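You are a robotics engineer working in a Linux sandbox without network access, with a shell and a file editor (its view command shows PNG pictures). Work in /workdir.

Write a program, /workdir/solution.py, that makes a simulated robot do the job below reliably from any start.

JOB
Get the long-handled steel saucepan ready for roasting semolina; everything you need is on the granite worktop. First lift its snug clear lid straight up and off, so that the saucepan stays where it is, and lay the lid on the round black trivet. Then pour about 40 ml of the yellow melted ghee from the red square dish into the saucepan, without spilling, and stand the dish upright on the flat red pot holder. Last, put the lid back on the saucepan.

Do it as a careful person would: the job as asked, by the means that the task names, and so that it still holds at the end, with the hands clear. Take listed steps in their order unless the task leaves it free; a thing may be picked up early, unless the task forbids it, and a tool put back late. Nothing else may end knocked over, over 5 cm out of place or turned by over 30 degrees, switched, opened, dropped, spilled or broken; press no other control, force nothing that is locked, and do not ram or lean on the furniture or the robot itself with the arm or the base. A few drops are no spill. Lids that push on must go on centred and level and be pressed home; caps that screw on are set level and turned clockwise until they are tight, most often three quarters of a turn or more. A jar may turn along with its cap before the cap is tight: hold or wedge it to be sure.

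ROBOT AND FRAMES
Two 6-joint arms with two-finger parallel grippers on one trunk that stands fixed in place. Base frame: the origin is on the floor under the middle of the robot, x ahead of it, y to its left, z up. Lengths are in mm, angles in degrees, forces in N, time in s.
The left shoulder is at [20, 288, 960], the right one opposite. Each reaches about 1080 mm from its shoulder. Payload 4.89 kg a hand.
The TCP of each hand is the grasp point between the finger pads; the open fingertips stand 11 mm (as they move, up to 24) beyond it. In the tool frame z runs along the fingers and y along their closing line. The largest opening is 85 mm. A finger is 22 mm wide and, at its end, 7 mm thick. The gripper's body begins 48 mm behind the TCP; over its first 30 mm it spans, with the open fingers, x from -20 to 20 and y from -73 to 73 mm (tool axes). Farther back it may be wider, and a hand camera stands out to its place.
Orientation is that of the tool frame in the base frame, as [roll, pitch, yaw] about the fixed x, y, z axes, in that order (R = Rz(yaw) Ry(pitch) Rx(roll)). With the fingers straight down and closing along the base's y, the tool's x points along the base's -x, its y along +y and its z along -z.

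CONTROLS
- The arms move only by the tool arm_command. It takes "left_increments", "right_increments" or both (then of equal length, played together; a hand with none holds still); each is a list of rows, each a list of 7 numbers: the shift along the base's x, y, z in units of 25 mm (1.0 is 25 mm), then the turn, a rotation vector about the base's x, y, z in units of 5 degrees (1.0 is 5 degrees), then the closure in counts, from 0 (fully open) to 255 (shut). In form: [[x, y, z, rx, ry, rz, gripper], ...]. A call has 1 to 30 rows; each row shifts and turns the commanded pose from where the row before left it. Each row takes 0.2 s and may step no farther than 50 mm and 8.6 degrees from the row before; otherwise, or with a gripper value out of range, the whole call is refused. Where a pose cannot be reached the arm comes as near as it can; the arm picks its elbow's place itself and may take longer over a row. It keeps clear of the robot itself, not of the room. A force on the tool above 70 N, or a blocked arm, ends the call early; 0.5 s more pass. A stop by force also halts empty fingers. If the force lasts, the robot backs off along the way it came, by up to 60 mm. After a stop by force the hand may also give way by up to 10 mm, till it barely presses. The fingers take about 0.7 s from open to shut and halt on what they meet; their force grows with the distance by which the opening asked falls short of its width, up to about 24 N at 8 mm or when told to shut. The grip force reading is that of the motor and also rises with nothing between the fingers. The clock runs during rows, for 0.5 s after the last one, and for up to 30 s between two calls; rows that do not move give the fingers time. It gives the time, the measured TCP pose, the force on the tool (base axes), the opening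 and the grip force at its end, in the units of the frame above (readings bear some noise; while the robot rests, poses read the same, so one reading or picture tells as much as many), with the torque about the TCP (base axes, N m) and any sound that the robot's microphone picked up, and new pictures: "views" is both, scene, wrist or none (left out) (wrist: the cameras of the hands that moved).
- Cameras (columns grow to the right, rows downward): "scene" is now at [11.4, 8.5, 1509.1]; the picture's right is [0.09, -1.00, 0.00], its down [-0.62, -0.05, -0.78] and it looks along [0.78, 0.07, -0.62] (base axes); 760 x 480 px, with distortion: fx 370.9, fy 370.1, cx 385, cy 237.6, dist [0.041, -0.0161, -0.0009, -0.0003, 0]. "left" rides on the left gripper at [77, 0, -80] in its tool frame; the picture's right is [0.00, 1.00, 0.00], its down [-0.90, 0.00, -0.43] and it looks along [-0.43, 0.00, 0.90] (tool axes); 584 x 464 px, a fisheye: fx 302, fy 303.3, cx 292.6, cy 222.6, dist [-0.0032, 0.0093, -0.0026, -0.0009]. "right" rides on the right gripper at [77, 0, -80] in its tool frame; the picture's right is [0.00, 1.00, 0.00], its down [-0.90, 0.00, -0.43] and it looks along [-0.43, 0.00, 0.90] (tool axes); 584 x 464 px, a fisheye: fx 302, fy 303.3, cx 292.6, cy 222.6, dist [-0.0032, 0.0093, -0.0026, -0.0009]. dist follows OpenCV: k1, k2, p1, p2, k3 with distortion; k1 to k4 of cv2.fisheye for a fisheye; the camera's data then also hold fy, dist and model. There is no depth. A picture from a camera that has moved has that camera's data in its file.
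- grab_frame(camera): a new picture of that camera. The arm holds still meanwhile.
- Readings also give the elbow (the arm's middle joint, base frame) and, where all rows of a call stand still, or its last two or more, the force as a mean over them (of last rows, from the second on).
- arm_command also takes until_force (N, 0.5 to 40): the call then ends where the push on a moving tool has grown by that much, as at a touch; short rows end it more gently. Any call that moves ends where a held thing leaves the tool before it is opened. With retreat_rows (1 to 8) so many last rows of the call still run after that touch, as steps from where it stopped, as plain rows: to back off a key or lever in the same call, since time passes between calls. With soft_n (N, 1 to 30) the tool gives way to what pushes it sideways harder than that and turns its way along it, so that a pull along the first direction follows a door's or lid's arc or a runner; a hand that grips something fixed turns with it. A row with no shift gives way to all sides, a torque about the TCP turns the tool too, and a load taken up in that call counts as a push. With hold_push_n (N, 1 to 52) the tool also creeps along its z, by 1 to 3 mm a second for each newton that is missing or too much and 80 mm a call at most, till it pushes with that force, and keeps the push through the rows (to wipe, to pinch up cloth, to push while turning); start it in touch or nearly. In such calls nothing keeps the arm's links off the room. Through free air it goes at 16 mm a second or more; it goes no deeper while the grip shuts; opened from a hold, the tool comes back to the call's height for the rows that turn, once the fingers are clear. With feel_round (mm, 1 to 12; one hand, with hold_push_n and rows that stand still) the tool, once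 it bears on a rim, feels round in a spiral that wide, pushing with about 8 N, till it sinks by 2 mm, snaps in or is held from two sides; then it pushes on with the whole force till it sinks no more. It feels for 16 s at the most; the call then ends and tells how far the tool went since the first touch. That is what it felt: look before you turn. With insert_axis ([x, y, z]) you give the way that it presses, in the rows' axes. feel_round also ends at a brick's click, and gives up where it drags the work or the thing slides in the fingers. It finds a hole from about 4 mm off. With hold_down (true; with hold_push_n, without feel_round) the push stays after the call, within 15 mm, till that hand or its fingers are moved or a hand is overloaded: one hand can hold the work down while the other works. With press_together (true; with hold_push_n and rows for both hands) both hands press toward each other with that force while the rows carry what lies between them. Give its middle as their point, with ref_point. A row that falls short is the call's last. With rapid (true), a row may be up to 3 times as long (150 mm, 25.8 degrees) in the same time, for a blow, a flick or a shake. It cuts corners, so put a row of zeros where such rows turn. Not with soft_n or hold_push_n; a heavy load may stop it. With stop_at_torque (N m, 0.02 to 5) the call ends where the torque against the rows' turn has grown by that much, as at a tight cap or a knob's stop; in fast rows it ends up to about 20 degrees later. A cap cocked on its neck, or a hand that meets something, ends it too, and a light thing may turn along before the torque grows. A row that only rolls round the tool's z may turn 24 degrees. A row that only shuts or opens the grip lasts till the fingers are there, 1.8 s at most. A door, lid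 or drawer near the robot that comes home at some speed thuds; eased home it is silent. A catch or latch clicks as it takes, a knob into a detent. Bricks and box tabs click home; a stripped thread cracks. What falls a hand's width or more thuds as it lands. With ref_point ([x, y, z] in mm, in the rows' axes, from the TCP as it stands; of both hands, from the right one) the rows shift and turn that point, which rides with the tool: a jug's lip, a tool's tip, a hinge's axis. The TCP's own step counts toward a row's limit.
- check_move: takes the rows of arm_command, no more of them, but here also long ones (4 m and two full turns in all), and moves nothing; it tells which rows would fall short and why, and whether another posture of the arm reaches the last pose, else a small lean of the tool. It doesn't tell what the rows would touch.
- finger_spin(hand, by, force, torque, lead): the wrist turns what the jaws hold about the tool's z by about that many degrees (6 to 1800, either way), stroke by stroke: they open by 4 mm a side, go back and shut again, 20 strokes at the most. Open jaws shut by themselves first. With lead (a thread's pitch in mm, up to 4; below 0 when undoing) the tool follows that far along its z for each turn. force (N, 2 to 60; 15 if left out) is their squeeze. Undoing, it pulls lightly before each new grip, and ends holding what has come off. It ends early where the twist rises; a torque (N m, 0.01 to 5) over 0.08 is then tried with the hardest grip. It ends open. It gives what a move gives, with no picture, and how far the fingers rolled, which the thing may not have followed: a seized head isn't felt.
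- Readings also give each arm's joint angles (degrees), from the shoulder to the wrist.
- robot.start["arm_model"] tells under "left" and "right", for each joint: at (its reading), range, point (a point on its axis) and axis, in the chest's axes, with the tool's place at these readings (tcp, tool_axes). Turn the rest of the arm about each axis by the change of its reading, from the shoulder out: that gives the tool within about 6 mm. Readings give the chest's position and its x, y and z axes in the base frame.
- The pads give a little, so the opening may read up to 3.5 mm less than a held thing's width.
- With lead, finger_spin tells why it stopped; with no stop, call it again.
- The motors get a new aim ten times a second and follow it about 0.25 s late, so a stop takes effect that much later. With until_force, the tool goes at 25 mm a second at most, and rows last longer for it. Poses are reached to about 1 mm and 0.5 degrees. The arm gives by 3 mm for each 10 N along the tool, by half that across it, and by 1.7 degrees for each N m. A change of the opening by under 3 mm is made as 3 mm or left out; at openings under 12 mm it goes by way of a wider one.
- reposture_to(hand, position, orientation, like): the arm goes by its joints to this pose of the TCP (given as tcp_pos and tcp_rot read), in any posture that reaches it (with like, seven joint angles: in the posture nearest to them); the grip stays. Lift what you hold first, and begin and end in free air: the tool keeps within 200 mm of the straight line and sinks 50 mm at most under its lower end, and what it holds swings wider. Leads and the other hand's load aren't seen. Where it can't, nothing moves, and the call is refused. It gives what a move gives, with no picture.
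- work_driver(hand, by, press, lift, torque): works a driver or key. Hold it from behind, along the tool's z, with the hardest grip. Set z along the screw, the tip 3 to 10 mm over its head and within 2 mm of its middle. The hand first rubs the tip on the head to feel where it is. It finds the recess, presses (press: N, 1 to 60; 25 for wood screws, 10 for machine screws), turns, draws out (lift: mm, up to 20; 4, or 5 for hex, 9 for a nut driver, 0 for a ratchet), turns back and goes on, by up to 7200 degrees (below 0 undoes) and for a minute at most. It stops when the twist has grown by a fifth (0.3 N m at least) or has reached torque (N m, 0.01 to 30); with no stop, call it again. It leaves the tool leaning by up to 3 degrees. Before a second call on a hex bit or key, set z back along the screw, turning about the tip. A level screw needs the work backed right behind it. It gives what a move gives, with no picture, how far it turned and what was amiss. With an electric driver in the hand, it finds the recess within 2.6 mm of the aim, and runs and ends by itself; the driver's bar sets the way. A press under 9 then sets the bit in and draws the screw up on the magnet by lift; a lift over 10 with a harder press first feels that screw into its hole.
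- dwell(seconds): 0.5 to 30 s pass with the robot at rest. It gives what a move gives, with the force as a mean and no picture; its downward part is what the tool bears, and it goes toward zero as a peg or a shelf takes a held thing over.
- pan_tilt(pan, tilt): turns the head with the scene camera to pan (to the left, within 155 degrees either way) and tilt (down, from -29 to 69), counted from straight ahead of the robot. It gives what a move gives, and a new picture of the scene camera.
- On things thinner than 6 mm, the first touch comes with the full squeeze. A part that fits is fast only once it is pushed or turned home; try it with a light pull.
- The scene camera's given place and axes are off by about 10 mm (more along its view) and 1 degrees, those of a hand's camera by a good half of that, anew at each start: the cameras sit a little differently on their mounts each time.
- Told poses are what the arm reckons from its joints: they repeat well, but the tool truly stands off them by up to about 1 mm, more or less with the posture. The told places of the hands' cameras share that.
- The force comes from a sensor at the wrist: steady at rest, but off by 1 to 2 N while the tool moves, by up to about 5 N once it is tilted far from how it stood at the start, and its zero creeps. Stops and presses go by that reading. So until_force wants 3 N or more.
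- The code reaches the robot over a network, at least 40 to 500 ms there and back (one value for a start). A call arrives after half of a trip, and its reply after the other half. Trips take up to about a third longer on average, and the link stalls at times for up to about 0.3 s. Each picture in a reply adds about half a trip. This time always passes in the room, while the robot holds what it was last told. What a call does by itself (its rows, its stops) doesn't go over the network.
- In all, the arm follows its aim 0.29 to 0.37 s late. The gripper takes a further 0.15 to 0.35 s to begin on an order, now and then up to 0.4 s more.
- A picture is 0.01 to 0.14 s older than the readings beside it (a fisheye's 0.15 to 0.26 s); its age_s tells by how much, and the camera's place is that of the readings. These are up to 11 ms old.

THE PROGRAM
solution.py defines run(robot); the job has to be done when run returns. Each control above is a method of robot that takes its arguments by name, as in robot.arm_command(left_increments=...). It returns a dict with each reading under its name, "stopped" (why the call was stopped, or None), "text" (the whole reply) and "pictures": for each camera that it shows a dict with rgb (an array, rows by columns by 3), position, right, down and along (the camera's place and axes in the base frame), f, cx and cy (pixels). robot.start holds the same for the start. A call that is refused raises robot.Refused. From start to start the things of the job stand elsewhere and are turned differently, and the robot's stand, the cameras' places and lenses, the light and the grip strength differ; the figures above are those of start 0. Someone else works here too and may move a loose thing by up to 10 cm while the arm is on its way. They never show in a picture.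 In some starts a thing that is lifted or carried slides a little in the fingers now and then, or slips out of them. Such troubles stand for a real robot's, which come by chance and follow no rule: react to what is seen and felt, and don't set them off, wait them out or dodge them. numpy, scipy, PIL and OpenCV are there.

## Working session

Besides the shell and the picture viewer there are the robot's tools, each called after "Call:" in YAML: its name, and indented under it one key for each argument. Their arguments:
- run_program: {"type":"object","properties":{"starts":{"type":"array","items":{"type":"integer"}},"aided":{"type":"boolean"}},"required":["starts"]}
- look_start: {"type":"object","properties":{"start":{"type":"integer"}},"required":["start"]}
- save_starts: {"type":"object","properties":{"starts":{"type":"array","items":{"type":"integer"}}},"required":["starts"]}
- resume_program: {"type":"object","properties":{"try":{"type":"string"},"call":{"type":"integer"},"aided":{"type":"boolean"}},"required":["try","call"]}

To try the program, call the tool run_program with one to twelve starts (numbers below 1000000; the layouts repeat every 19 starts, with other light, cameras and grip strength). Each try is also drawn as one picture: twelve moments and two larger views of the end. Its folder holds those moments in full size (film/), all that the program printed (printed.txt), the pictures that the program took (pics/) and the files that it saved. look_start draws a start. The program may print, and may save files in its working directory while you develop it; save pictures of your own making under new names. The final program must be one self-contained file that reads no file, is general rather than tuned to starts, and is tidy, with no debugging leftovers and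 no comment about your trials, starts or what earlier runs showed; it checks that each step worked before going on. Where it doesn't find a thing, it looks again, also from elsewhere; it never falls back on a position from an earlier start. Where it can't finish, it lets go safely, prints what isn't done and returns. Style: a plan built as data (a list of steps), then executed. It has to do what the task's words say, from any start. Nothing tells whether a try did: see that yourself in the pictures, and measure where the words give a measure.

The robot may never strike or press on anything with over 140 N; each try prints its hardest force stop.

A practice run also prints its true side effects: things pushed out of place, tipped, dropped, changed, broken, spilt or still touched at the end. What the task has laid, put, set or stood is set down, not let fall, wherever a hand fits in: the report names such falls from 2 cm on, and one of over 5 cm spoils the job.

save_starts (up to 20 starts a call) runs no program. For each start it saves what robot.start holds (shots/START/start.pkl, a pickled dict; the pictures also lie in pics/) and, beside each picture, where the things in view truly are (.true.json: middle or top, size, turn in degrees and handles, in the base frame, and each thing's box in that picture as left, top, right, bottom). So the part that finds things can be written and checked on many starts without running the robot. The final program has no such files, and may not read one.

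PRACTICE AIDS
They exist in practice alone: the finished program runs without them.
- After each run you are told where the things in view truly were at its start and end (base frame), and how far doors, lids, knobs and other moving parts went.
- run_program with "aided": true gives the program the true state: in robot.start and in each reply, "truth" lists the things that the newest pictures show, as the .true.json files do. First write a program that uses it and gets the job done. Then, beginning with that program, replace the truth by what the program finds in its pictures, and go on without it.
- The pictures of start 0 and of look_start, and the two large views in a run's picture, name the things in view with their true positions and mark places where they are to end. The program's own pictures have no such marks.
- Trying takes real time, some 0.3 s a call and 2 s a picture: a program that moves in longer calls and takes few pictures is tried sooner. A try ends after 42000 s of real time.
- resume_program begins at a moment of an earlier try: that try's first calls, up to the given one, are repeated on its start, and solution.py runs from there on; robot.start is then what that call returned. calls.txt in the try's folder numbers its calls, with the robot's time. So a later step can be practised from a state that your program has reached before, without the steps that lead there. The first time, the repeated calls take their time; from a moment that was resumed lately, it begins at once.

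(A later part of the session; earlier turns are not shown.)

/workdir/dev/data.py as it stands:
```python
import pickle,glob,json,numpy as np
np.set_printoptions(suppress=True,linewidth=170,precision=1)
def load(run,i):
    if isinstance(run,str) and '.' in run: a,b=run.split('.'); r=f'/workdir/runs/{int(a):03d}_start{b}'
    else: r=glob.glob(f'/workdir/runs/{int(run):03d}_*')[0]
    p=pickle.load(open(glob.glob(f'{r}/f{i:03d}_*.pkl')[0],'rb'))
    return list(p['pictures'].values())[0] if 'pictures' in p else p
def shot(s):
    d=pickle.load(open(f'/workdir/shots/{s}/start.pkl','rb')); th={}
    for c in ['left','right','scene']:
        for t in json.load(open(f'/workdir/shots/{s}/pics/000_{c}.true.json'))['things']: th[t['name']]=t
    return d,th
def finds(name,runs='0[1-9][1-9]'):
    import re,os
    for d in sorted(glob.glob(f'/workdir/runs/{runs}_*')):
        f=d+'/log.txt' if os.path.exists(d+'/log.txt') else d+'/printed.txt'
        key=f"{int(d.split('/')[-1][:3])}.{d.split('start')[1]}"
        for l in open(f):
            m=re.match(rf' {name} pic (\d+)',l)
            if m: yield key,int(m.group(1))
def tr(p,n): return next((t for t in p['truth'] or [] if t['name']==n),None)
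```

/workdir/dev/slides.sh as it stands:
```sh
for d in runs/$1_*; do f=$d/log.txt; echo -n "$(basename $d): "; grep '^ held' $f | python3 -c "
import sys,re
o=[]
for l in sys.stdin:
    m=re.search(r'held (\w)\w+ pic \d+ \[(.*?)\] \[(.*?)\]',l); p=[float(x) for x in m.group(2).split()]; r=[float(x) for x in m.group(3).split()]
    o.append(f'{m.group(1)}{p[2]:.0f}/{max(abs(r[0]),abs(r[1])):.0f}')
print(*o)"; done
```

```bash
cd /workdir; cat dev/p2.py; echo ------; cat dev/shim.py; echo -----; cat dev/dry.py
```

```text
def lip_turn(tilt):
    """The turn that tips the dish over its pouring corner."""
    return Rotation.from_rotvec(tilt * np.cross(UP, direction(LIP_HEADING)), degrees=True)


def kept_at(tilt):
    """What stays in the dish at this tilt: the pool behind the lip, and what clings."""
    up = lip_turn(tilt).inv().apply(UP)
    return ghee_volume((DISH_HALF_WIDTH * unit_ring(72, DISH_SQUARENESS) @ up).min() + 1, up) + CLINGING


def tilt_to_keep(volume):
    if volume <= kept_at(STEEPEST_TILT):
        return STEEPEST_TILT
    return brentq(lambda tilt: kept_at(tilt) - volume, 0, STEEPEST_TILT, xtol=0.05)


def pouring_pose(pan, heading, tilt):
    """The dish with its lip over the pan, as low as it and the hand can be without touching the pan."""
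    ring = unit_ring(72, DISH_SQUARENESS)
    walls = [ring * (DISH_HALF_WIDTH + DISH_WALL + DISH_SLOPE * z) + z * UP for z in np.linspace(-DISH_HEIGHT, 0, 6)]
    hull = np.vstack(walls + [WALL_GRIP.apply(HAND_CORNERS)])
    lip = LIP_RADIUS * direction(LIP_HEADING)
    rotation = turn("z", heading) * lip_turn(tilt)
    aim = LIP_OFFSET * direction(heading + LIP_HEADING) - 1.5 * max(30 - tilt, 0) * OUTWARD
    pose = Pose(aim - rotation.apply(lip), rotation)
    x, y, z = pose.apply(hull).T
    lowest_allowed = PAN_RIM_Z + 14 - 2.5 * np.maximum(PAN_RADIUS - 16 - np.hypot(x, y), 0)
    return pose.moved([pan.p[0], pan.p[1], max((lowest_allowed - z).max(), PAN_RIM_Z - 30)])


# ---------------------------------------------------------------- the hands

class Hand:
    """One arm with its camera. held: the pose in the tool's frame of what it holds, or None."""

    def __init__(self, robot, side):
        self.robot, self.side = robot, side
        self.readings = robot.start
        self.grip = OPEN
        self.mount = np.zeros(6)
        self.held = None

    def read(self, name):
        return self.readings[f"{self.side}_{name}"]

    @property
    def pose(self):
        return Pose(self.read("tcp_pos"), turn("xyz", self.read("tcp_rot")))

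    @property
    def load(self):
        """Pose of the held thing."""
        return self.pose @ self.held

    def holding_at(self, pose):
        """The tool's pose that puts the held thing there."""
        return pose @ self.held.inv()

    def is_near(self, pose, slack):
        """Whether the tool is within so many mm, and half as many degrees, of the pose."""
        shift, rotation = self.pose.step_to(pose)
        return np.linalg.norm(shift) < slack and np.linalg.norm(rotation) < slack / 2

    def _rows(self, poses):
        steps = (before.step_to(after) for before, after in zip([self.pose] + poses, poses))
        return [[*map(float, shift / 25), *map(float, rotation / 5), self.grip] for shift, rotation in steps]

    def _command(self, poses, **options):
        self.readings = self.robot.arm_command(**{f"{self.side}_increments": self._rows(poses)}, **options)
        stop = self.readings["stopped"]
        if stop and "left the tool" in stop:
            self.held = None
        return stop

    def can_follow(self, poses):
        reply = self.robot.check_move(**{f"{self.side}_increments": self._rows(poses)})
        return "every row is in reach" in reply["text"]

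    def follow(self, poses, views="none"):
        """Goes through the poses, one a row."""
        for first in range(0, len(poses), 30):
            part = poses[first:first + 30]
            wanted = views if first + 30 >= len(poses) else "none"
            stop = self._command(part, views=wanted)
            if not stop and not self.is_near(part[-1], 5) and self.is_near(part[-1], 15):
                stop = self._command(3 * part[-1:], views=wanted)
            if stop or not self.is_near(part[-1], 5):
                raise Fault(f"the {self.side} hand stopped short: {stop or 'out of reach'}")

    def path(self, *targets, pace=45):
        """Straight lines to the targets, easing in and out; pace is the longest step of a row."""
        poses = [self.pose]
        for target in targets:
            start = poses[-1]
            shift, rotation = start.step_to(target)
            rows = max(np.linalg.norm(shift) / pace, np.linalg.norm(rotation) / 7.5, 0.01)
            speeds = np.ones(int(np.ceil(rows)))
            if rows > 1.5:
                speeds = np.concatenate([[0.3, 0.7], speeds[2:], [0.7, 0.3]])
            poses += [Pose(start.p + share * shift, Rotation.from_rotvec(share * rotation, degrees=True) * start.r)
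                      for share in np.cumsum(speeds) / speeds.sum()]
        return poses[1:]

    def route(self, target):
        """The way to the target, over the top of the things unless it is close by."""
        if self.is_near(target.at_height(self.pose.p[2]), 35):
            return self.path(target)
        return self.path(*(end.at_height(TRAVEL_Z) for end in (self.pose, target) if end.p[2] < TRAVEL_Z - 5), target)

    def move(self, *targets, pace=45):
        self.follow(self.path(*targets, pace=pace))

    def travel(self, target):
        self.follow(self.route(target))

    def feel(self, target, force, pace=4):
        """Goes slowly toward the target till the push has grown by the force; tells whether it did."""
        start = self.pose
        shift = target.p - start.p
        count = min(int(np.linalg.norm(shift) / pace) + 1, 30)
        stop = self._command([Pose(start.p + shift * (k + 1) / count, target.r) for k in range(count)], until_force=force)
        if stop and "as much as was asked" not in stop:
            raise Fault(f"the {self.side} hand stopped short: {stop}")
        return bool(stop)

    def set_grip(self, grip):
        self.grip = grip
        self._command([self.pose])

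    def rest(self, seconds=0.5):
        self.readings = self.robot.dwell(seconds=seconds)

    def picture(self, way=()):
        """Goes the way, if any, comes to rest and takes a picture."""
        self.follow([*way] + 2 * [way[-1] if way else self.pose], views="wrist")
        pictures = self.readings.get("pictures") or {}
        return pictures.get(self.side) or self.robot.grab_frame(camera=self.side)["pictures"][self.side]

    def look(self, way=()):
        return View(self.picture(way), self.mount)

    def weigh(self):
        """The downward force on the tool."""
        self.rest()
        return -self.read("mean force")[2]

    def let_go(self, opening):
        """Opens and draws back along the fingers."""
        self.held = None
        self.set_grip(opening)
        self.move(self.pose @ Pose([0, 0, -55]), pace=25)

    def park(self):
        side = 1 if self.side == "left" else -1
        self.travel(Pose(PARKING_PLACE * [1, side, 1], DOWN))


def viewpoint(target, distance, heading, lean):
    """Tool pose from which the hand's camera sees the target at this distance, clear of the fingers."""
    rotation = turn("z", heading) * turn("y", -lean) * DOWN
    return Pose(target - rotation.apply(CAMERA_PLACE + distance * CAMERA_AIM), rotation)


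# ---------------------------------------------------------------- the job

Thing = namedtuple("Thing", "name side spot find")
LID = Thing("lid", "left", spot_lid, find_lid)
PAN = Thing("saucepan", "left", find_pan, find_pan)
TRIVET = Thing("trivet", "left", find_trivet, find_trivet)
DISH = Thing("dish", "right", spot_dish, find_dish)
HOLDER = Thing("pot holder", "right", find_holder, find_holder)


class Job:
    """What is known of the things, and the actions and checks that the plan is made of."""

    def __init__(self, robot):
        self.robot = robot
        self.hands = {side: Hand(robot, side) for side in ("left", "right")}
        self.left, self.right = self.hands.values()
        self.places = {}
        self.handle_heading = None
        self.ghee_at_first = None
        self.ghee_now = None
        self.last_tilt = None

    # -------- looking

    def sightings(self, thing):
        """Rough places at which a thing shows, to the head and then to the hand from above the worktop."""
        for pan in (0, 25, -25):
            view = View(self.robot.pan_tilt(pan=pan, tilt=42)["pictures"]["scene"])
            yield thing.spot(view, WORK_CENTRE, WORK_REACH)
        hand = self.hands[thing.side]
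        for y in (450, 150) if hand is self.left else (-450, -200):
            above = Pose([WORK_CENTRE[0] - 100, y, TRAVEL_Z + 100], hand.pose.r if hand.held else DOWN)
            yield thing.spot(hand.look(hand.route(above)), WORK_CENTRE, WORK_REACH)

    def locate(self, thing, *lookouts):
        """Finds a thing from each lookout in turn, and starts over where it isn't as expected.

        A lookout gives the tool's pose for a pose of the thing. Returns the view from the first one.
        """
        hand = self.hands[thing.side]
        for place in chain([self.places[thing]], self.sightings(thing)):
            views = []
            for _ in range(len(lookouts) + 4):
                if place is None:
                    break
                view = hand.look(hand.route(lookouts[len(views)](place)))
                expected, place = place, thing.find(view, place.p, NEARBY)
                views = views + [view] if place and np.linalg.norm(place.p - expected.p) < 30 else []
                if len(views) == len(lookouts):
                    self.places[thing] = place
                    return views[0]
        raise Fault(f"the {thing.name} is not to be seen")

    def open_empty_hand(self, thing, opening, z):
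        """Where the hand has lost or missed a thing, it is sought under the hand next."""
        hand = self.hands[thing.side]
        if hand.grip == SHUT:
            self.places[thing] = level_pose(hand.pose.p, z)
            hand.let_go(opening)
        hand.grip = opening

    def survey(self):
        for hand in self.hands.values():
            hand.park()
        for thing in (LID, TRIVET, DISH, HOLDER):
            self.places[thing] = next(filter(None, self.sightings(thing)), None)
            if self.places[thing] is None:
                raise Fault(f"the {thing.name} is not to be seen")

    def calibrate(self):
        for hand, side in ((self.left, 1), (self.right, -1)):
            centre = CALIBRATION_PLACE * [1, side, 1]
            pictures = [hand.picture(hand.route(viewpoint(centre, *stand))) for stand in CALIBRATION_STANDS]
            hand.park()
            hand.mount = calibrate_mount(pictures, centre)

    def gauge(self):
        """Trues up each hand camera along its view, on a thing whose height is known."""
        for thing, lookout, z in ((LID, self.over_knob(95), LID_SEATED_Z),
                                  (DISH, self.over_wall(138), WORKTOP_Z + DISH_HEIGHT)):
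            hand = self.hands[thing.side]
            view = self.locate(thing, lookout)
            if thing is LID:
                self.note_pan(view)
            hand.mount[2] += np.clip(self.places[thing].p[2] - z, -5, 5) / CAMERA_AIM[2]
            hand.park()

    def note_pan(self, view):
        """Takes the saucepan's place from that of the lid on it, and its handle from the view."""
        self.places[PAN] = level_pose(self.places[LID].p, PAN_RIM_Z)
        self.handle_heading = find_handle(view, self.places[PAN])

    # -------- the lid

    def over_knob(self, height):
        return lambda lid: (lid @ KNOB_GRIP).moved(height * UP)

    def over_lid_seat(self, height):
        """Lookout that holds the lid level at this height over a thing, which shows through the glass."""
        return lambda thing: self.left.holding_at(thing.moved([-10, 0, height]))

    def take_lid(self):
        """Lifts the lid, and takes it anew if it has slid far down in the fingers on the way up."""
        hand = self.left
        if hand.held:
            return
        self.lift_lid()
        for _ in range(2):
            if (KNOB_GRIP @ hand.held).p[2] > -SAFE_SLIDE:
                return
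            self.lay_lid(self.places[LID], 4)
            self.lift_lid()

    def lift_lid(self):
        hand = self.left
        self.open_empty_hand(LID, OPEN, LID_SEATED_Z)
        view = self.locate(LID, self.over_knob(115), self.over_knob(30))
        lid = self.places[LID]
        if lid.p[2] > PAN_RIM_Z - 5:
            self.note_pan(view)
        grip = lid @ KNOB_GRIP
        hand.move(grip.moved(25 * UP))
        if hand.feel(grip, 8) and hand.pose.p[2] > grip.p[2] + 3:
            raise Fault("the fingers came down on the lid")
        bare = hand.weigh()
        hand.set_grip(SHUT)
        if abs(hand.read("width") - KNOB_WIDTH) > 4:
            raise Fault("the fingers missed the knob")
        hand.held = hand.pose.inv() @ lid
        hand.move(grip.moved(16 * UP), pace=2.5)
        if hand.weigh() - bare > LID_WEIGHT + 3:
            hand.move(grip, pace=2.5)
            hand.let_go(OPEN)
            raise Fault("something came up with the lid")
        self.check_lid_in_hand(hand.path(grip.at_height(TRAVEL_Z)))

    def check_lid_in_hand(self, way):
        """Goes the way and sees how the lid sits in the fingers."""
        hand = self.left
        lid, fit = fit_lid(hand.look(way), hand.load)
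        if fit < LID_FIT or hand.read("width") < KNOB_WIDTH / 3:
            hand.held = None
            raise Fault("the lid is not in the hand")
        hand.held = hand.pose.inv() @ Pose(lid.p, lid.r * turn("z", -lid.yaw))

    def lay_lid(self, seat, force):
        """Lowers the lid, centred and level, till it bears on its seat, and lets go."""
        hand = self.left
        self.check_lid_in_hand(hand.path(hand.holding_at(seat.moved((LID_SKIRT + 8) * UP))))
        hand.move(hand.holding_at(seat.moved((LID_SKIRT + 4) * UP)))
        for push in (force, force + 3):
            if not hand.feel(hand.holding_at(seat.moved(-8 * UP)), push):
                raise Fault("there is nothing under the lid")
            if hand.load.p[2] < seat.p[2] + 2:
                self.places[LID] = seat
                return hand.let_go(OPEN)
        hand.move(hand.pose.moved(15 * UP))
        raise Fault("the lid caught on something")

    def lid_to_trivet(self):
        self.take_lid()
        self.locate(TRIVET, self.over_lid_seat(130), self.over_lid_seat(70))
        self.lay_lid(self.places[TRIVET].moved(LID_SKIRT * UP), 4)

    def lid_lies_on(self, thing, z, slack):
        self.locate(LID, self.over_knob(75))
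        lid = self.places[LID]
        return apart(lid.p, self.places[thing].p) < slack and abs(lid.p[2] - z) < 2.5 and lid.tilt < 2

    def lid_is_on_trivet(self):
        return self.lid_lies_on(TRIVET, TRIVET_TOP_Z + LID_SKIRT, 20)

    def lid_to_pan(self):
        self.take_lid()
        self.locate(PAN, self.over_lid_seat(120), self.over_lid_seat(75))
        self.lay_lid(self.places[PAN].at_height(LID_SEATED_Z), 12)

    def lid_is_on_pan(self):
        return self.lid_lies_on(PAN, LID_SEATED_Z, 6)

    # -------- the dish

    def from_handle(self, point):
        """Level vector to the point from the nearest point of the saucepan's handle."""
        along, offset = direction(self.handle_heading), (point - self.places[PAN].p) * [1, 1, 0]
        return offset - np.clip(offset @ along, 0, HANDLE_END) * along

    def wall_to_take(self, dish):
        """The dish's frame, turned so that the wall in the grip leaves the hand room beside the saucepan."""
        def cost(pose):
            parts = (pose @ WALL_GRIP).apply([[0, 0, 0], CAMERA_PLACE])
            room = min(min(np.linalg.norm(self.from_handle(part)), apart(part, self.places[PAN].p) - PAN_RADIUS)
                       for part in parts)
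            return 0.2 * abs(pose.yaw - (self.right.pose @ WALL_GRIP.inv()).yaw) - min(room, 70)

        turned = (Pose(dish.p, turn("z", dish.yaw + quarter)) for quarter in (0, 90, 180, 270))
        return min((pose for pose in turned if abs(pose.yaw) < 75), key=cost)

    def over_wall(self, distance):
        return lambda dish: self.wall_to_take(dish) @ WALL_GRIP @ Pose([0, 0, -distance])

    def take_dish(self):
        hand = self.right
        if hand.held:
            return
        self.open_empty_hand(DISH, AJAR, WORKTOP_Z + DISH_HEIGHT)
        self.locate(DISH, self.over_wall(138), self.over_wall(48))
        dish = self.places[DISH] = self.wall_to_take(self.places[DISH])
        grip = dish @ WALL_GRIP
        hand.move(grip @ Pose([0, 0, -35]))
        if hand.feel(grip, 6) and hand.pose.p[2] > grip.p[2] + 3:
            raise Fault("the fingers came down on the dish")
        hand.set_grip(SHUT)
        if hand.read("width") > DISH_WALL + 6:
            raise Fault("the fingers missed the wall of the dish")
        hand.held = hand.pose.inv() @ dish
        self.check_dish_in_hand(hand.path(grip.moved(10 * UP), pace=3))
        away = self.from_handle(dish.p)
        clear = hand.pose.moved(away * max(95 / np.linalg.norm(away) - 1, 0))
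        hand.move(clear, clear.at_height(TRAVEL_Z), pace=25)

    def check_dish_in_hand(self, way=()):
        """Goes the way and sees how the dish sits in the fingers."""
        hand = self.right
        view = hand.look(way)
        dish = fit_dish(view, hand.load, [9, 0, 9, 0, 10], [1.5, 1, 1.5, 1, 2, 1])
        if dish is None or np.linalg.norm(dish.p - hand.load.p) > 20:
            hand.held = None
            raise Fault("the dish is not in the hand")
        hand.held = hand.pose.inv() @ dish
        return view

    def measure_ghee(self):
        """Reads the ghee's level in the upright dish in the hand."""
        hand = self.right
        view = self.check_dish_in_hand()
        if hand.load.tilt > 2:
            view = self.check_dish_in_hand(hand.path(hand.holding_at(Pose(hand.load.p, turn("z", hand.load.yaw)))))
        level = ghee_level(view, hand.load)
        if level is None and self.last_tilt is None:
            raise Fault("the level of the ghee is not to be seen")
        self.ghee_now = 0.0 if level is None else ghee_volume(level)

    def bring_dish_over_pan(self):
        """Returns a heading of the dish at which the arm can tip it all the way, with some reach to spare."""
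        hand = self.right
        for _ in range(3):
            pan = self.places[PAN]
            self.left.travel(viewpoint(pan.p, *SIDE_STAND))
            paths = ([hand.holding_at(pouring_pose(pan, heading, tilt).moved(12 * OUTWARD))
                      for tilt in np.linspace(0, STEEPEST_TILT, 8)] for heading in POURING_HEADINGS)
            heading = next((heading for heading, path in zip(POURING_HEADINGS, paths) if hand.can_follow(path)), None)
            if heading is None:
                raise Fault("the saucepan is out of reach for pouring")
            hand.travel(hand.holding_at(pouring_pose(pan, heading, 0).moved(10 * UP)))
            self.locate(PAN, lambda place: viewpoint(place.p, *SIDE_STAND))
            if apart(self.places[PAN].p, pan.p) < 8:
                return heading
        raise Fault("the saucepan doesn't stay in one place")

    def tip_dish(self, heading, steepest):
        """Tips the dish, slowly once the ghee runs, minding its seat in the fingers, and rights it again."""
        hand, pan = self.right, self.places[PAN]

        def swing(to, pace):
            count = int(abs(to - hand.load.tilt) / pace) + 2
            return [hand.holding_at(pouring_pose(pan, heading, tilt))
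                    for tilt in np.linspace(hand.load.tilt, to, count)[1:]]

        onset = min(tilt_to_keep(self.ghee_now), steepest)
        self.last_tilt = steepest
        try:
            self.check_dish_in_hand(swing(onset - 8, 4))
            self.check_dish_in_hand(swing(steepest - 4, 1.2))
            hand.follow(swing(steepest, 1.2))
            hand.rest(DRAIN_TIME)
        finally:
            if hand.held:
                hand.follow(swing(0, 5))

    def pour(self):
        self.take_dish()
        heading = self.bring_dish_over_pan()
        self.measure_ghee()
        if self.ghee_at_first is None:
            self.ghee_at_first = self.ghee_now
        if not self.ghee_is_poured():
            keep = self.ghee_at_first - PORTION
            if self.last_tilt is not None:
                keep -= np.clip(self.ghee_now - kept_at(self.last_tilt), -5, 10)
            self.tip_dish(heading, tilt_to_keep(keep))
            self.measure_ghee()

    def ghee_is_poured(self):
        return self.ghee_at_first - self.ghee_now > PORTION - PORTION_SLACK

    def beside_holder(self, height):
        """Lookout that holds the dish over the pot holder's left edge, so that the rest of it shows."""
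        return lambda holder: self.right.holding_at(Pose(holder.p + [25, 0.45 * height, height]))

    def stand_dish(self, place):
        """Lowers the upright dish till it stands with its rim at the place."""
        hand = self.right
        self.check_dish_in_hand(hand.route(hand.holding_at(place.moved(16 * UP))))
        hand.move(hand.holding_at(place.moved(10 * UP)))
        for push in (4, 7):
            if not hand.feel(hand.holding_at(place.moved(-18 * UP)), push):
                raise Fault("there is nothing under the dish")
            if hand.load.p[2] < place.p[2] + 4:
                self.places[DISH] = hand.load
                return hand.let_go(AJAR)
        raise Fault("the dish caught on something")

    def dish_to_holder(self):
        self.take_dish()
        self.locate(HOLDER, self.beside_holder(175))
        self.stand_dish(self.places[HOLDER].moved(DISH_HEIGHT * UP).unturned())

    def dish_is_on_holder(self):
        view = self.locate(DISH, self.over_wall(138))
        dish = self.places[DISH]
        self.places[HOLDER] = find_holder(view, dish.p, NEARBY) or self.places[HOLDER]
        return (apart(dish.p, self.places[HOLDER].p) < 40 and dish.tilt < 3
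                and abs(dish.p[2] - HOLDER_TOP_Z - DISH_HEIGHT) < 5)

    # -------- the end

    def clear_hands(self):
        for hand in self.hands.values():
            hand.park()

    def give_up(self):
        """Sets down what is held where it last stood, and withdraws."""
        def return_lid():
            lid = self.places[LID]
            self.left.travel(self.over_knob(30)(lid))
            self.left.feel(self.over_knob(-80)(lid), 5)
            self.left.let_go(OPEN)

        def return_dish():
            self.stand_dish(self.places[DISH])

        for hand, set_down in ((self.right, return_dish), (self.left, return_lid)):
            with suppress(Fault, self.robot.Refused):
                if hand.held:
                    set_down()
                hand.park()


Step = namedtuple("Step", "goal action check")
PLAN = [
    Step("find the things on the worktop", Job.survey, None),
    Step("calibrate the hand cameras", Job.calibrate, None),
    Step("gauge the hand cameras", Job.gauge, None),
    Step("lay the lid on the trivet", Job.lid_to_trivet, Job.lid_is_on_trivet),
    Step("pour 40 ml of ghee into the saucepan", Job.pour, Job.ghee_is_poured),
    Step("stand the dish on the pot holder", Job.dish_to_holder, Job.dish_is_on_holder),
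    Step("put the lid back on the saucepan", Job.lid_to_pan, Job.lid_is_on_pan),
    Step("take the hands clear", Job.clear_hands, None),
]


def carry_out(job, step):
    """Tries a step till its check holds; each action begins from whatever state it finds."""
    for _ in range(ATTEMPTS):
        try:
            step.action(job)
            if step.check is None or step.check(job):
                return True
            print(f"{step.goal}: not yet as it should be")
        except (Fault, job.robot.Refused) as fault:
            print(f"{step.goal}: {fault}")
    return False


def run(robot):
    job = Job(robot)
    for number, step in enumerate(PLAN):
        if not carry_out(job, step):
            job.give_up()
            print("Not done: " + "; ".join(open_step.goal for open_step in PLAN[number:]))
            return
    print(f"Done, with {job.ghee_at_first - job.ghee_now:.0f} ml of ghee poured.")
------


# ======== DEV SHIM
import pickle as _pk, time as _time, traceback as _tb
np.set_printoptions(precision=1, suppress=True, linewidth=170)
_print=print
def print(*a,**k):
    with open('log.txt','a') as f: _print(*a,file=f)
    if a and str(a[0])[:1] not in ' S': _print(*a)
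class _Spy:
    def __init__(s, r): s.r=r; s.start=r.start; s.Refused=r.Refused; s.n=0; s.last=r.start; s.truth={}; s.note(r.start)
    def note(s, rep):
        for t in rep.get('truth') or []:
            old=s.truth.get(t['name'])
            s.truth[t['name']]=t
            held=_J and ((t['name']=='saucepan lid' and _J[0].left.held) or (t['name']=='red square dish' and _J[0].right.held))
            if old and not held and (apart(old['centre'],t['centre'])>7 or abs(old['centre'][2]-t['centre'][2])>30): print(' MOVED',t['name'],old['centre'],old['yaw'],'->',t['centre'],t['yaw'],'tilt',t['tilt'],'time',rep.get('time_s'))
    def __getattr__(s, name):
        def call(**kw):
            rep=getattr(s.r,name)(**kw); s.note(rep)
            if 'left_tcp_pos' in rep: s.last=rep
            l=s.last
            if name=='arm_command':
                h='left' if 'left_increments' in kw else 'right'
                snd=[x for x in rep['text'].split('\n') if 'sound' in x.lower() or 'heard' in x.lower()]
                print('   ',l['time_s'],h[0],len(kw[h+'_increments']),l[h+'_tcp_pos'],l[h+'_tcp_rot'],'F',l[h+'_wrist_force'],'w',l[h+'_width'],kw.get('until_force',''),(l['stopped'] or '')[:75],*snd)
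            if name=='check_move' and 'every row' not in rep['text']: print('    check',rep['text'][:300])
            for cam,p in (rep.get('pictures') or {}).items():
                p=dict(p); p['state']={k:v for k,v in l.items() if k not in('pictures','truth','text')}; p['truth']=rep.get('truth'); p['cam']=cam
                p['mount']=_J[0].hands[cam].mount if cam!='scene' else np.zeros(6)
                p['held']=cam!='scene' and _J[0].hands[cam].held and (_J[0].hands[cam].held.p,_J[0].hands[cam].held.r.as_quat())
                _pk.dump(p,open(f'f{s.n:03d}_{cam}_.pkl','wb')); s.n+=1
            return rep
        return call
_J=[]; _S=[]; _T0=_time.time()
_bp=best_pose
def best_pose(*a):
    r=_bp(*a); _S.append(round(float(r[1]),2)); return r
_TN={'lid':'saucepan lid','trivet':'trivet','dish':'red square dish','pot holder':'pot holder','saucepan':'saucepan'}
def _true(name):
    t=_J[0].robot.truth.get(_TN[name])
    if not t: return None
    c=np.array(t['centre'],float)
    if name=='saucepan': c=c-83*direction(t['yaw'])
    return c
def _wrapfind(th):
    def f(view,c,r):
        t0=_time.process_time(); _S.clear(); p=th.find(view,c,r); t=_true(th.name)
        print(' find',th.name,'pic',_J[0].robot.n-1,p and (p.p,round(p.yaw,1),round(p.tilt,1)),'err',(p.p-t)[:2] if p and t is not None else None,_S[:8],'cpu',round(_time.process_time()-t0,2))
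        return p
    return th._replace(find=f)
LID,PAN,TRIVET,DISH,HOLDER=map(_wrapfind,(LID,PAN,TRIVET,DISH,HOLDER))
def _after(name,fn):
    old=getattr(Job,name)
    def new(self,*a):
        r=old(self,*a); fn(self); return r
    setattr(Job,name,new)
def _held(h,G):
    d=G@h.held; t=_true('lid' if h.side=='left' else 'dish'); print(' held',h.side,'pic',_J[0].robot.n-1,d.p,d.r.as_rotvec(degrees=True),'tilt',round(h.load.tilt,1),'err',t is not None and h.load.apply([0,0,-25.3 if h.side=='right' else 18.3])-t,_S[-1])
_after('check_lid_in_hand',lambda j:_held(j.left,KNOB_GRIP))
_after('check_dish_in_hand',lambda j:_held(j.right,WALL_GRIP))
_after('measure_ghee',lambda j:print(' GHEE',round(j.ghee_now,1),'first',j.ghee_at_first,'tilt',j.last_tilt,'F',j.right.readings.get('right_mean force'),'T',j.right.read('torque'),'t',j.robot.last['time_s'],'real',round(_time.time()-_T0)))
_co=carry_out
def carry_out(job,step):
    print('STEP',step.goal,job.robot.last['time_s']); r=_co(job,step)
    if step.goal.startswith(('calib','gauge')): print(' mounts',job.left.mount.round(2).tolist(),job.right.mount.round(2).tolist())
    if step.goal.startswith('lay'): print(' handle',job.handle_heading,(job.robot.truth.get('saucepan') or {}).get('yaw'))
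    return r
_init=Job.__init__
def _newinit(self,r): _init(self,r); _J.append(self)
Job.__init__=_newinit
_run=run
def run(robot):
    _J.clear()
    try: _run(_Spy(robot))
    except Exception: print(_tb.format_exc())
-----
def _notip(self,heading,steepest):
    print(' DRY tip',heading,round(steepest,1)); self.last_tilt=steepest; self.ghee_at_first+=40
Job.tip_dish=_notip
```

```bash
cd /workdir; cat dev/t20.py; echo ----; grep -n -A60 "STEP pour" runs/014_start124/log.txt | cut -c1-220 | head -90; sh dev/slides.sh 014
```

```text
----
48:STEP pour 40 ml of ghee into the saucepan 101.2
49-    104.8 r 10 [492.1, -311.4, 1079.3] [169.1, -0.1, 159.9] F [-0.4, 0.4, 0.8] w 31.8  
50- find dish pic 21 (array([ 516.5, -238.1,  951.9]), -19.8, 0.2) err [-1.5 -1.1] [1.0, 0.28, 0.3] cpu 0.22
51-    107.2 r 6 [496.8, -295.3, 996.1] [169.0, 0.2, 160.5] F [0.2, -0.1, 0.7] w 31.8  
52- find dish pic 22 (array([ 516.6, -237.9,  951.4]), -20.1, 0.1) err [-1.4 -0.9] [0.99, 0.18, 0.27] cpu 0.23
53-    108.6 r 1 [496.9, -292.0, 982.5] [169.2, -0.3, 160.0] F [-0.8, -0.1, 0.7] w 31.8  
54-    111.2 r 9 [498.2, -287.3, 948.5] [169.0, 0.2, 159.5] F [0.1, 0.3, 0.7] w 31.8 6 
55-    113.0 r 1 [498.3, -287.2, 948.8] [169.1, 0.2, 159.5] F [0.0, 1.0, 1.3] w 4.1  
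56-    115.4 r 8 [498.9, -286.1, 958.5] [169.0, 0.1, 160.0] F [-1.0, -0.4, 0.2] w 4.1  
57- held right pic 23 [-0.2  1.7 -9.6] [ 0.5 -0.1 -0.1] tilt 0.6 err [-1.9 -1.  -0.4] 0.21
58-    118.2 r 8 [498.8, -286.1, 1082.1] [168.7, 0.1, 160.0] F [-0.4, 0.3, 0.3] w 0.0  stopped in row 8 (right hand): the held thing left the tool; the commanded 
59-pour 40 ml of ghee into the saucepan: the right hand stopped short: stopped in row 8 (right hand): the held thing left the tool; the commanded pose is now the measured one
60-    119.9 r 1 [498.9, -286.1, 1082.0] [168.7, 0.1, 160.0] F [-0.6, 0.4, 0.0] w 31.8  
61-    121.8 r 5 [495.2, -296.5, 1136.2] [168.7, 0.1, 160.0] F [-0.4, 0.5, 0.3] w 31.8  
62-    124.0 r 7 [498.3, -363.5, 1084.5] [168.8, 0.1, 179.8] F [-0.2, -0.3, 0.7] w 31.8  
63- find dish pic 24 (array([ 487.7, -318.4,  951.7]), -20.2, 0.4) err [-1.3 -1.4] [1.0, 0.25, 0.28] cpu 0.19
64-    126.8 r 7 [461.4, -391.1, 1084.2] [169.2, -0.3, 160.1] F [-0.2, 0.5, 0.4] w 31.8  
65- find dish pic 25 (array([ 487.4, -317.9,  951.9]), -20.2, 0.3) err [-1.6 -0.9] [1.0, 0.24, 0.27] cpu 0.2
66-    129.2 r 6 [466.4, -374.7, 995.9] [169.0, 0.1, 159.7] F [-0.3, 0.2, 0.8] w 31.8  
67- find dish pic 26 (array([ 487.4, -317.8,  951.4]), -20.5, 0.2) err [-1.6 -0.8] [0.99, 0.17, 0.24] cpu 0.21
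68-    130.6 r 1 [467.4, -372.3, 982.8] [169.0, 0.1, 159.7] F [-0.6, 0.6, 1.0] w 31.8  
69-    133.2 r 9 [468.7, -366.3, 949.0] [169.0, 0.1, 159.7] F [-0.4, 0.0, 1.0] w 31.8 6 
70-    134.9 r 1 [468.6, -366.3, 949.1] [169.2, 0.2, 159.2] F [-0.5, 0.2, 0.9] w 4.1  
71-    137.4 r 8 [469.5, -366.0, 957.4] [169.0, -0.1, 159.7] F [-0.4, 0.0, -2.7] w 4.1  
72- held right pic 27 [ 0.6 -0.8 -0.5] [2.  0.1 0.8] tilt 2.0 err [-2.2 -0.8 -1.4] 0.2
73-    140.1 r 8 [469.5, -366.3, 1082.2] [169.0, -0.1, 159.7] F [-0.2, 0.2, -2.3] w 4.1  
74-    143.7 l 14 [490.1, 302.7, 1272.6] [179.7, 35.1, 107.9] F [1.6, 0.5, 0.6] w 85.1  
75-    146.8 r 10 [573.4, -112.4, 1070.2] [171.0, -0.1, 171.3] F [-0.4, -0.2, -2.6] w 4.1  
76-    148.2 l 3 [489.4, 303.9, 1271.5] [-179.5, 35.0, 108.3] F [2.0, -0.3, 1.4] w 85.1  
77- find saucepan pic 28 (array([587.7,   4.2, 995. ]), 0.0, 0.0) err [1.  1.7] [0.33, 0.29, 0.44] cpu 0.3
78-    149.9 r 2 [573.4, -112.6, 1070.4] [171.0, 0.0, 171.3] F [0.0, -0.4, -2.5] w 4.1  
79- held right pic 29 [ 1.2 -0.7 -0.7] [2.4 0.1 0.2] tilt 0.4 err [-0.7 -0.4 -1.4] 0.21
80- GHEE 79.4 first None tilt None F [-0.17, -0.16, -2.49] T [-0.09, 0.04, -0.01] t 149.9 real 278
81-    153.0 r 10 [595.5, -67.1, 1075.9] [-165.4, 21.6, 176.0] F [0.9, 1.1, -2.3] w 4.1  
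82- held right pic 30 [ 0.9 -0.6 -0.5] [2.1 0.4 0.7] tilt 31.2 err [-0.5 -1.5 -0.8] 0.21
83-    158.0 r 19 [582.3, -49.7, 1075.4] [-147.2, 34.4, -174.7] F [1.7, 2.1, -2.0] w 4.1  
84- held right pic 31 [-0.4 -0.7  0.9] [1.1 0.2 0.5] tilt 52.5 err [-2.5 -1.1  0.1] 0.18
85-    159.8 r 3 [580.9, -47.5, 1073.4] [-144.3, 36.3, -173.1] F [1.4, 2.2, -1.5] w 4.1  
86-    166.3 r 12 [573.5, -110.4, 1058.0] [169.9, 0.6, 171.7] F [0.0, -0.1, -1.9] w 4.1  
87-    167.5 r 2 [573.7, -110.5, 1057.8] [170.0, 0.6, 171.7] F [0.0, 0.1, -1.9] w 4.1  
88- held right pic 32 [ 1.1 -0.6 -0.5] [2.3 0.2 0.5] tilt 1.3 err [-0.6 -0.7 -0.9] 0.19
89- GHEE 39.5 first 79.35332001154242 tilt 55.491255057466816 F [0.09, 0.09, -1.91] T [-0.14, 0.03, 0.0] t 167.5 real 1267
90-STEP stand the dish on the pot holder 167.5
91-    171.3 r 13 [622.7, -426.6, 1087.5] [171.3, 0.3, 179.4] F [-0.2, -0.1, -2.0] w 4.1  
92- find pot holder pic 33 (array([ 598.8, -474.8,  912. ]), -4.6, 0.0) err [-1.2 11.2] [1.92, 0.88] cpu 0.08
93-    174.7 r 12 [597.3, -526.2, 978.6] [171.3, -0.2, 179.5] F [-0.4, -0.5, -2.3] w 4.1  
94- held right pic 34 [ 1.1 -0.9 -0.6] [2.3 0.2 0.4] tilt 0.4 err [-1.3 -0.6 -0.4] 0.2
95-    176.0 r 1 [597.1, -525.0, 973.7] [171.5, 0.3, 179.5] F [-0.4, 0.3, -2.0] w 4.1  
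96-    177.9 r 8 [597.2, -525.2, 960.9] [171.2, 0.3, 179.5] F [-0.1, -0.2, -2.3] w 4.1 4 stopped in row 6 (right hand): the force on the tool changed by as much as 
97-    179.6 r 1 [597.2, -525.2, 961.1] [171.2, 0.3, 179.5] F [0.0, 0.1, 0.6] w 31.8  
98-    181.5 r 5 [596.9, -533.0, 1015.3] [171.2, 0.3, 179.5] F [0.1, 0.2, 0.2] w 31.8  
99-    183.6 r 6 [598.7, -552.7, 1094.2] [169.2, -0.1, -180.0] F [-0.5, -0.1, 0.3] w 31.8  
100- find dish pic 35 (array([ 598.9, -475.5,  962.4]), -0.3, 1.2) err [-1.1 -1.5] [1.0, 0.2, 0.29] cpu 0.23
101-STEP put the lid back on the saucepan 183.6
102-    187.9 l 15 [685.4, 564.8, 1088.6] [179.0, 0.0, 179.8] F [0.1, 0.4, -0.1] w 85.1  
103- find lid pic 36 (array([685.3, 564.6, 929.7]), 0.0, 1.2) err [ 0.3 -0.4] [1.1, 0.66] cpu 0.38
104-    190.5 l 6 [685.4, 563.6, 1003.9] [179.0, -0.5, -179.7] F [0.2, 0.7, 0.2] w 85.1  
105- find lid pic 37 (array([685.5, 564.8, 929.6]), 0.0, 0.3) err [ 0.5 -0.2] [1.02, 0.68] cpu 0.49
106-    192.1 l 1 [685.6, 564.7, 999.6] [179.6, -0.5, 179.8] F [0.2, 0.8, 0.0] w 85.1  
107-    194.5 l 7 [685.8, 564.8, 974.5] [-179.9, 0.0, -179.7] F [0.3, 0.8, 0.4] w 84.7 8 
108-    198.1 l 1 [685.6, 564.8, 974.5] [-179.9, 0.0, -179.7] F [-0.7, 0.6, 1.0] w 40.3  
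014_start114: l-1/0 l-1/0 r0/1 r0/1 r1/1 r0/0 r1/0 r-4/1 l-1/0 l-1/0
014_start115: l0/0 l0/0 r1/2 r2/1 r1/1 r2/1 r2/1 r-5/1 l-3/2 l-3/2
014_start116: l-0/1 l-4/5 r0/1 r1/1 r0/2 r1/0 r1/1 r-3/1 l0/0 l-0/0
014_start117: l0/0 l0/1 r0/1 r1/1 r2/1 r1/0 r0/1 r-1/2 r1/1 r-0/2 l0/4 l-0/1
014_start118: l-0/0 l-0/1 r1/0 r-3/1 r-2/1 r-3/2 r-3/1 r-3/1 l0/0 l0/0
014_start119: l-0/0 l0/0 r0/1 r-0/2 r-1/2 r1/1 r-0/2 r-0/2 r-0/2 r-0/2 r-1/2 r-0/2 l-1/1 l-1/0
014_start120: l0/0 l0/0 r0/1 r1/0 r0/0 r1/0 r1/0 r0/1 l-0/0 l-0/1
014_start121: l0/0 l-3/1 r1/1 r0/1 r2/1 r1/1 r-5/1 r-5/1 r-6/1 r-5/1 r-4/1 r-5/1 r-13/1 l0/0 l0/0
014_start122: l-0/0 l-0/0 r2/0 r2/0 r2/0 r3/0 r2/0 r1/1 l-0/0 l-0/0
014_start123: l0/0 l-0/0 r0/1 r1/1 r0/1 r1/1 r0/1 r0/2 l-0/0 l0/0
014_start124: l-0/0 l-3/3 r-10/0 r-0/2 r-1/2 r-0/2 r1/1 r-0/2 r-1/2 l-0/0 l-0/0
014_start125: l0/1 l0/1 r0/2 r1/1 r1/1 r3/0 r1/1 r0/2 l0/0 l0/0cat: dev/t20.py: No such file or directory
```

```bash
cd /workdir; ls dev /tmp/*.py 2>/dev/null; grep -l "left the tool\|not in the hand" runs/*/log.txt; for f in $(grep -l "left the tool\|not in the hand" runs/01[0-3]*/log.txt); do echo == $f; grep -B5 -A2 "left the tool\|not in the hand" $f | cut -c1-200 | head -14; done
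```

```text
/tmp/sol.py

dev:
data.py
dry.py
e1.py
e2.py
e3.py
e4.py
geo.py
lib0.py
mont.py
p1.py
p1_old.py
p2.py
pm.py
shim.py
slides.sh
sum.py
x1.py
runs/012_start18/log.txt
runs/012_start20/log.txt
runs/013_start106/log.txt
runs/013_start5/log.txt
runs/014_start124/log.txt
== runs/012_start18/log.txt
 find lid pic 32 (array([691.2, 512.6, 929.2]), -0.0, 0.2) err [-0.8  0.6] [1.0, 0.71] cpu 0.38
    149.9 l 1 [691.6, 512.5, 997.3] [179.9, -0.1, -180.0] F [0.7, -0.2, 0.8] w 85.1  
    152.0 l 6 [691.3, 512.7, 976.9] [-179.6, 0.4, -179.9] F [0.4, -0.4, 0.8] w 85.1 8 
    155.4 l 1 [691.2, 512.7, 977.1] [-179.6, 0.4, -179.9] F [-0.8, -0.3, 3.5] w 40.9  
    158.0 l 9 [691.2, 512.6, 992.8] [180.0, -0.1, -180.0] F [0.2, -0.5, -2.6] w 40.9  
    160.7 l 6 [691.4, 512.9, 1082.2] [179.9, 0.0, 179.8] F [0.5, -0.1, 0.1] w 5.5  stopped in row 5 (left hand): the held thing left the tool; the commanded p
put the lid back on the saucepan: the left hand stopped short: stopped in row 5 (left hand): the held thing left the tool; the commanded pose is now the measured one
    162.8 l 1 [691.5, 512.9, 1082.5] [179.9, 0.1, 179.8] F [0.2, 0.4, 0.0] w 85.1  
    164.7 l 5 [691.5, 512.9, 1136.8] [179.9, 0.1, 179.8] F [0.3, 0.3, 0.0] w 85.1  
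== runs/012_start20/log.txt
    142.6 l 5 [721.1, 563.5, 977.2] [-179.7, -0.1, -180.0] F [0.2, 0.1, 0.2] w 85.2 8 
    145.9 l 1 [721.0, 563.6, 977.5] [-179.7, -0.1, -180.0] F [-0.1, 0.7, 0.1] w 40.9  
    148.4 l 9 [721.3, 564.8, 993.9] [-179.7, -0.1, -180.0] F [0.4, 0.0, -3.4] w 40.9  
    151.5 l 6 [720.9, 563.9, 1081.6] [179.8, 0.3, -180.0] F [0.3, -0.2, -3.3] w 40.9  
 held left pic 33 [0.7 1.1 0. ] [-0.2  0.1 -0. ] tilt 0.2 err [-0.3  1.2  1. ] 0.7
    153.7 l 12 [676.2, 385.6, 1130.5] [179.4, 0.1, 180.0] F [0.3, 0.1, 0.2] w 0.0  stopped in row 6 (left hand): the held thing left the tool; the commanded p heard: thud
put the lid back on the saucepan: the left hand stopped short: stopped in row 6 (left hand): the held thing left the tool; the commanded pose is now the measured one
    155.7 l 1 [676.0, 385.6, 1130.7] [179.5, 0.1, -179.9] F [0.3, -0.1, 0.1] w 85.2  
    157.5 l 5 [675.9, 385.7, 1185.3] [179.5, 0.1, 180.0] F [0.4, 0.0, -0.3] w 85.2  
== runs/013_start106/log.txt
 find lid pic 32 (array([766.3, 593.9, 929.1]), 0.0, 0.5) err [ 1.3 -0.1] [0.97, 0.74] cpu 0.43
    141.5 l 1 [766.0, 594.2, 996.8] [179.6, -0.4, -180.0] F [-0.2, -0.1, 0.2] w 85.3  
    143.6 l 7 [767.1, 593.2, 970.2] [179.6, 0.1, 180.0] F [0.0, -0.4, 0.2] w 85.3 8 
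    146.7 l 1 [767.1, 593.5, 974.4] [-180.0, 0.4, -180.0] F [-0.9, 1.0, 6.9] w 40.7  
    149.0 l 8 [767.0, 593.7, 982.9] [179.0, -0.1, -180.0] F [0.4, 0.2, -3.9] w 40.7  
    151.6 l 7 [765.3, 593.3, 1079.9] [179.4, -0.4, 180.0] F [-0.2, -0.2, -0.6] w 0.0  stopped in row 5 (left hand): the held thing left the tool; the commanded p
put the lid back on the saucepan: the left hand stopped short: stopped in row 5 (left hand): the held thing left the tool; the commanded pose is now the measured one
    153.5 l 1 [765.3, 593.5, 1080.1] [179.4, -0.4, 180.0] F [-0.4, 0.1, -0.4] w 85.3  
    155.2 l 5 [765.7, 592.3, 1134.7] [179.4, -0.4, 180.0] F [0.3, 0.1, -0.8] w 85.3  
== runs/013_start5/log.txt
 find lid pic 31 (array([602.6, 542.1, 929.2]), 0.0, 0.6) err [-0.4  0.1] [0.98, 0.76] cpu 0.37
    166.7 l 1 [602.1, 542.1, 996.2] [179.3, 0.0, 180.0] F [-0.3, 0.9, -0.2] w 85.0  
    169.2 l 7 [602.8, 541.4, 971.0] [179.8, 0.0, 180.0] F [-1.2, 0.9, -0.2] w 85.0 8 
    173.1 l 1 [603.3, 541.3, 974.0] [179.9, 0.2, 180.0] F [-1.4, 0.4, 5.8] w 40.2  
    175.7 l 8 [602.6, 541.3, 984.4] [179.4, -0.2, 179.9] F [-0.3, 0.4, -3.2] w 40.2  
    179.1 l 7 [602.1, 541.6, 1082.3] [179.3, 0.0, 179.9] F [0.1, 1.1, -0.6] w 30.8  stopped in row 7 (left hand): the held thing left the tool; the commanded p
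put the lid back on the saucepan: the left hand stopped short: stopped in row 7 (left hand): the held thing left the tool; the commanded pose is now the measured one
    181.6 l 1 [602.1, 541.6, 1082.3] [179.3, 0.0, 179.9] F [0.4, 1.2, -0.4] w 85.0  
    183.6 l 5 [602.0, 540.6, 1137.5] [179.3, 0.0, 179.9] F [-0.7, 1.1, -1.3] w 85.0  
```

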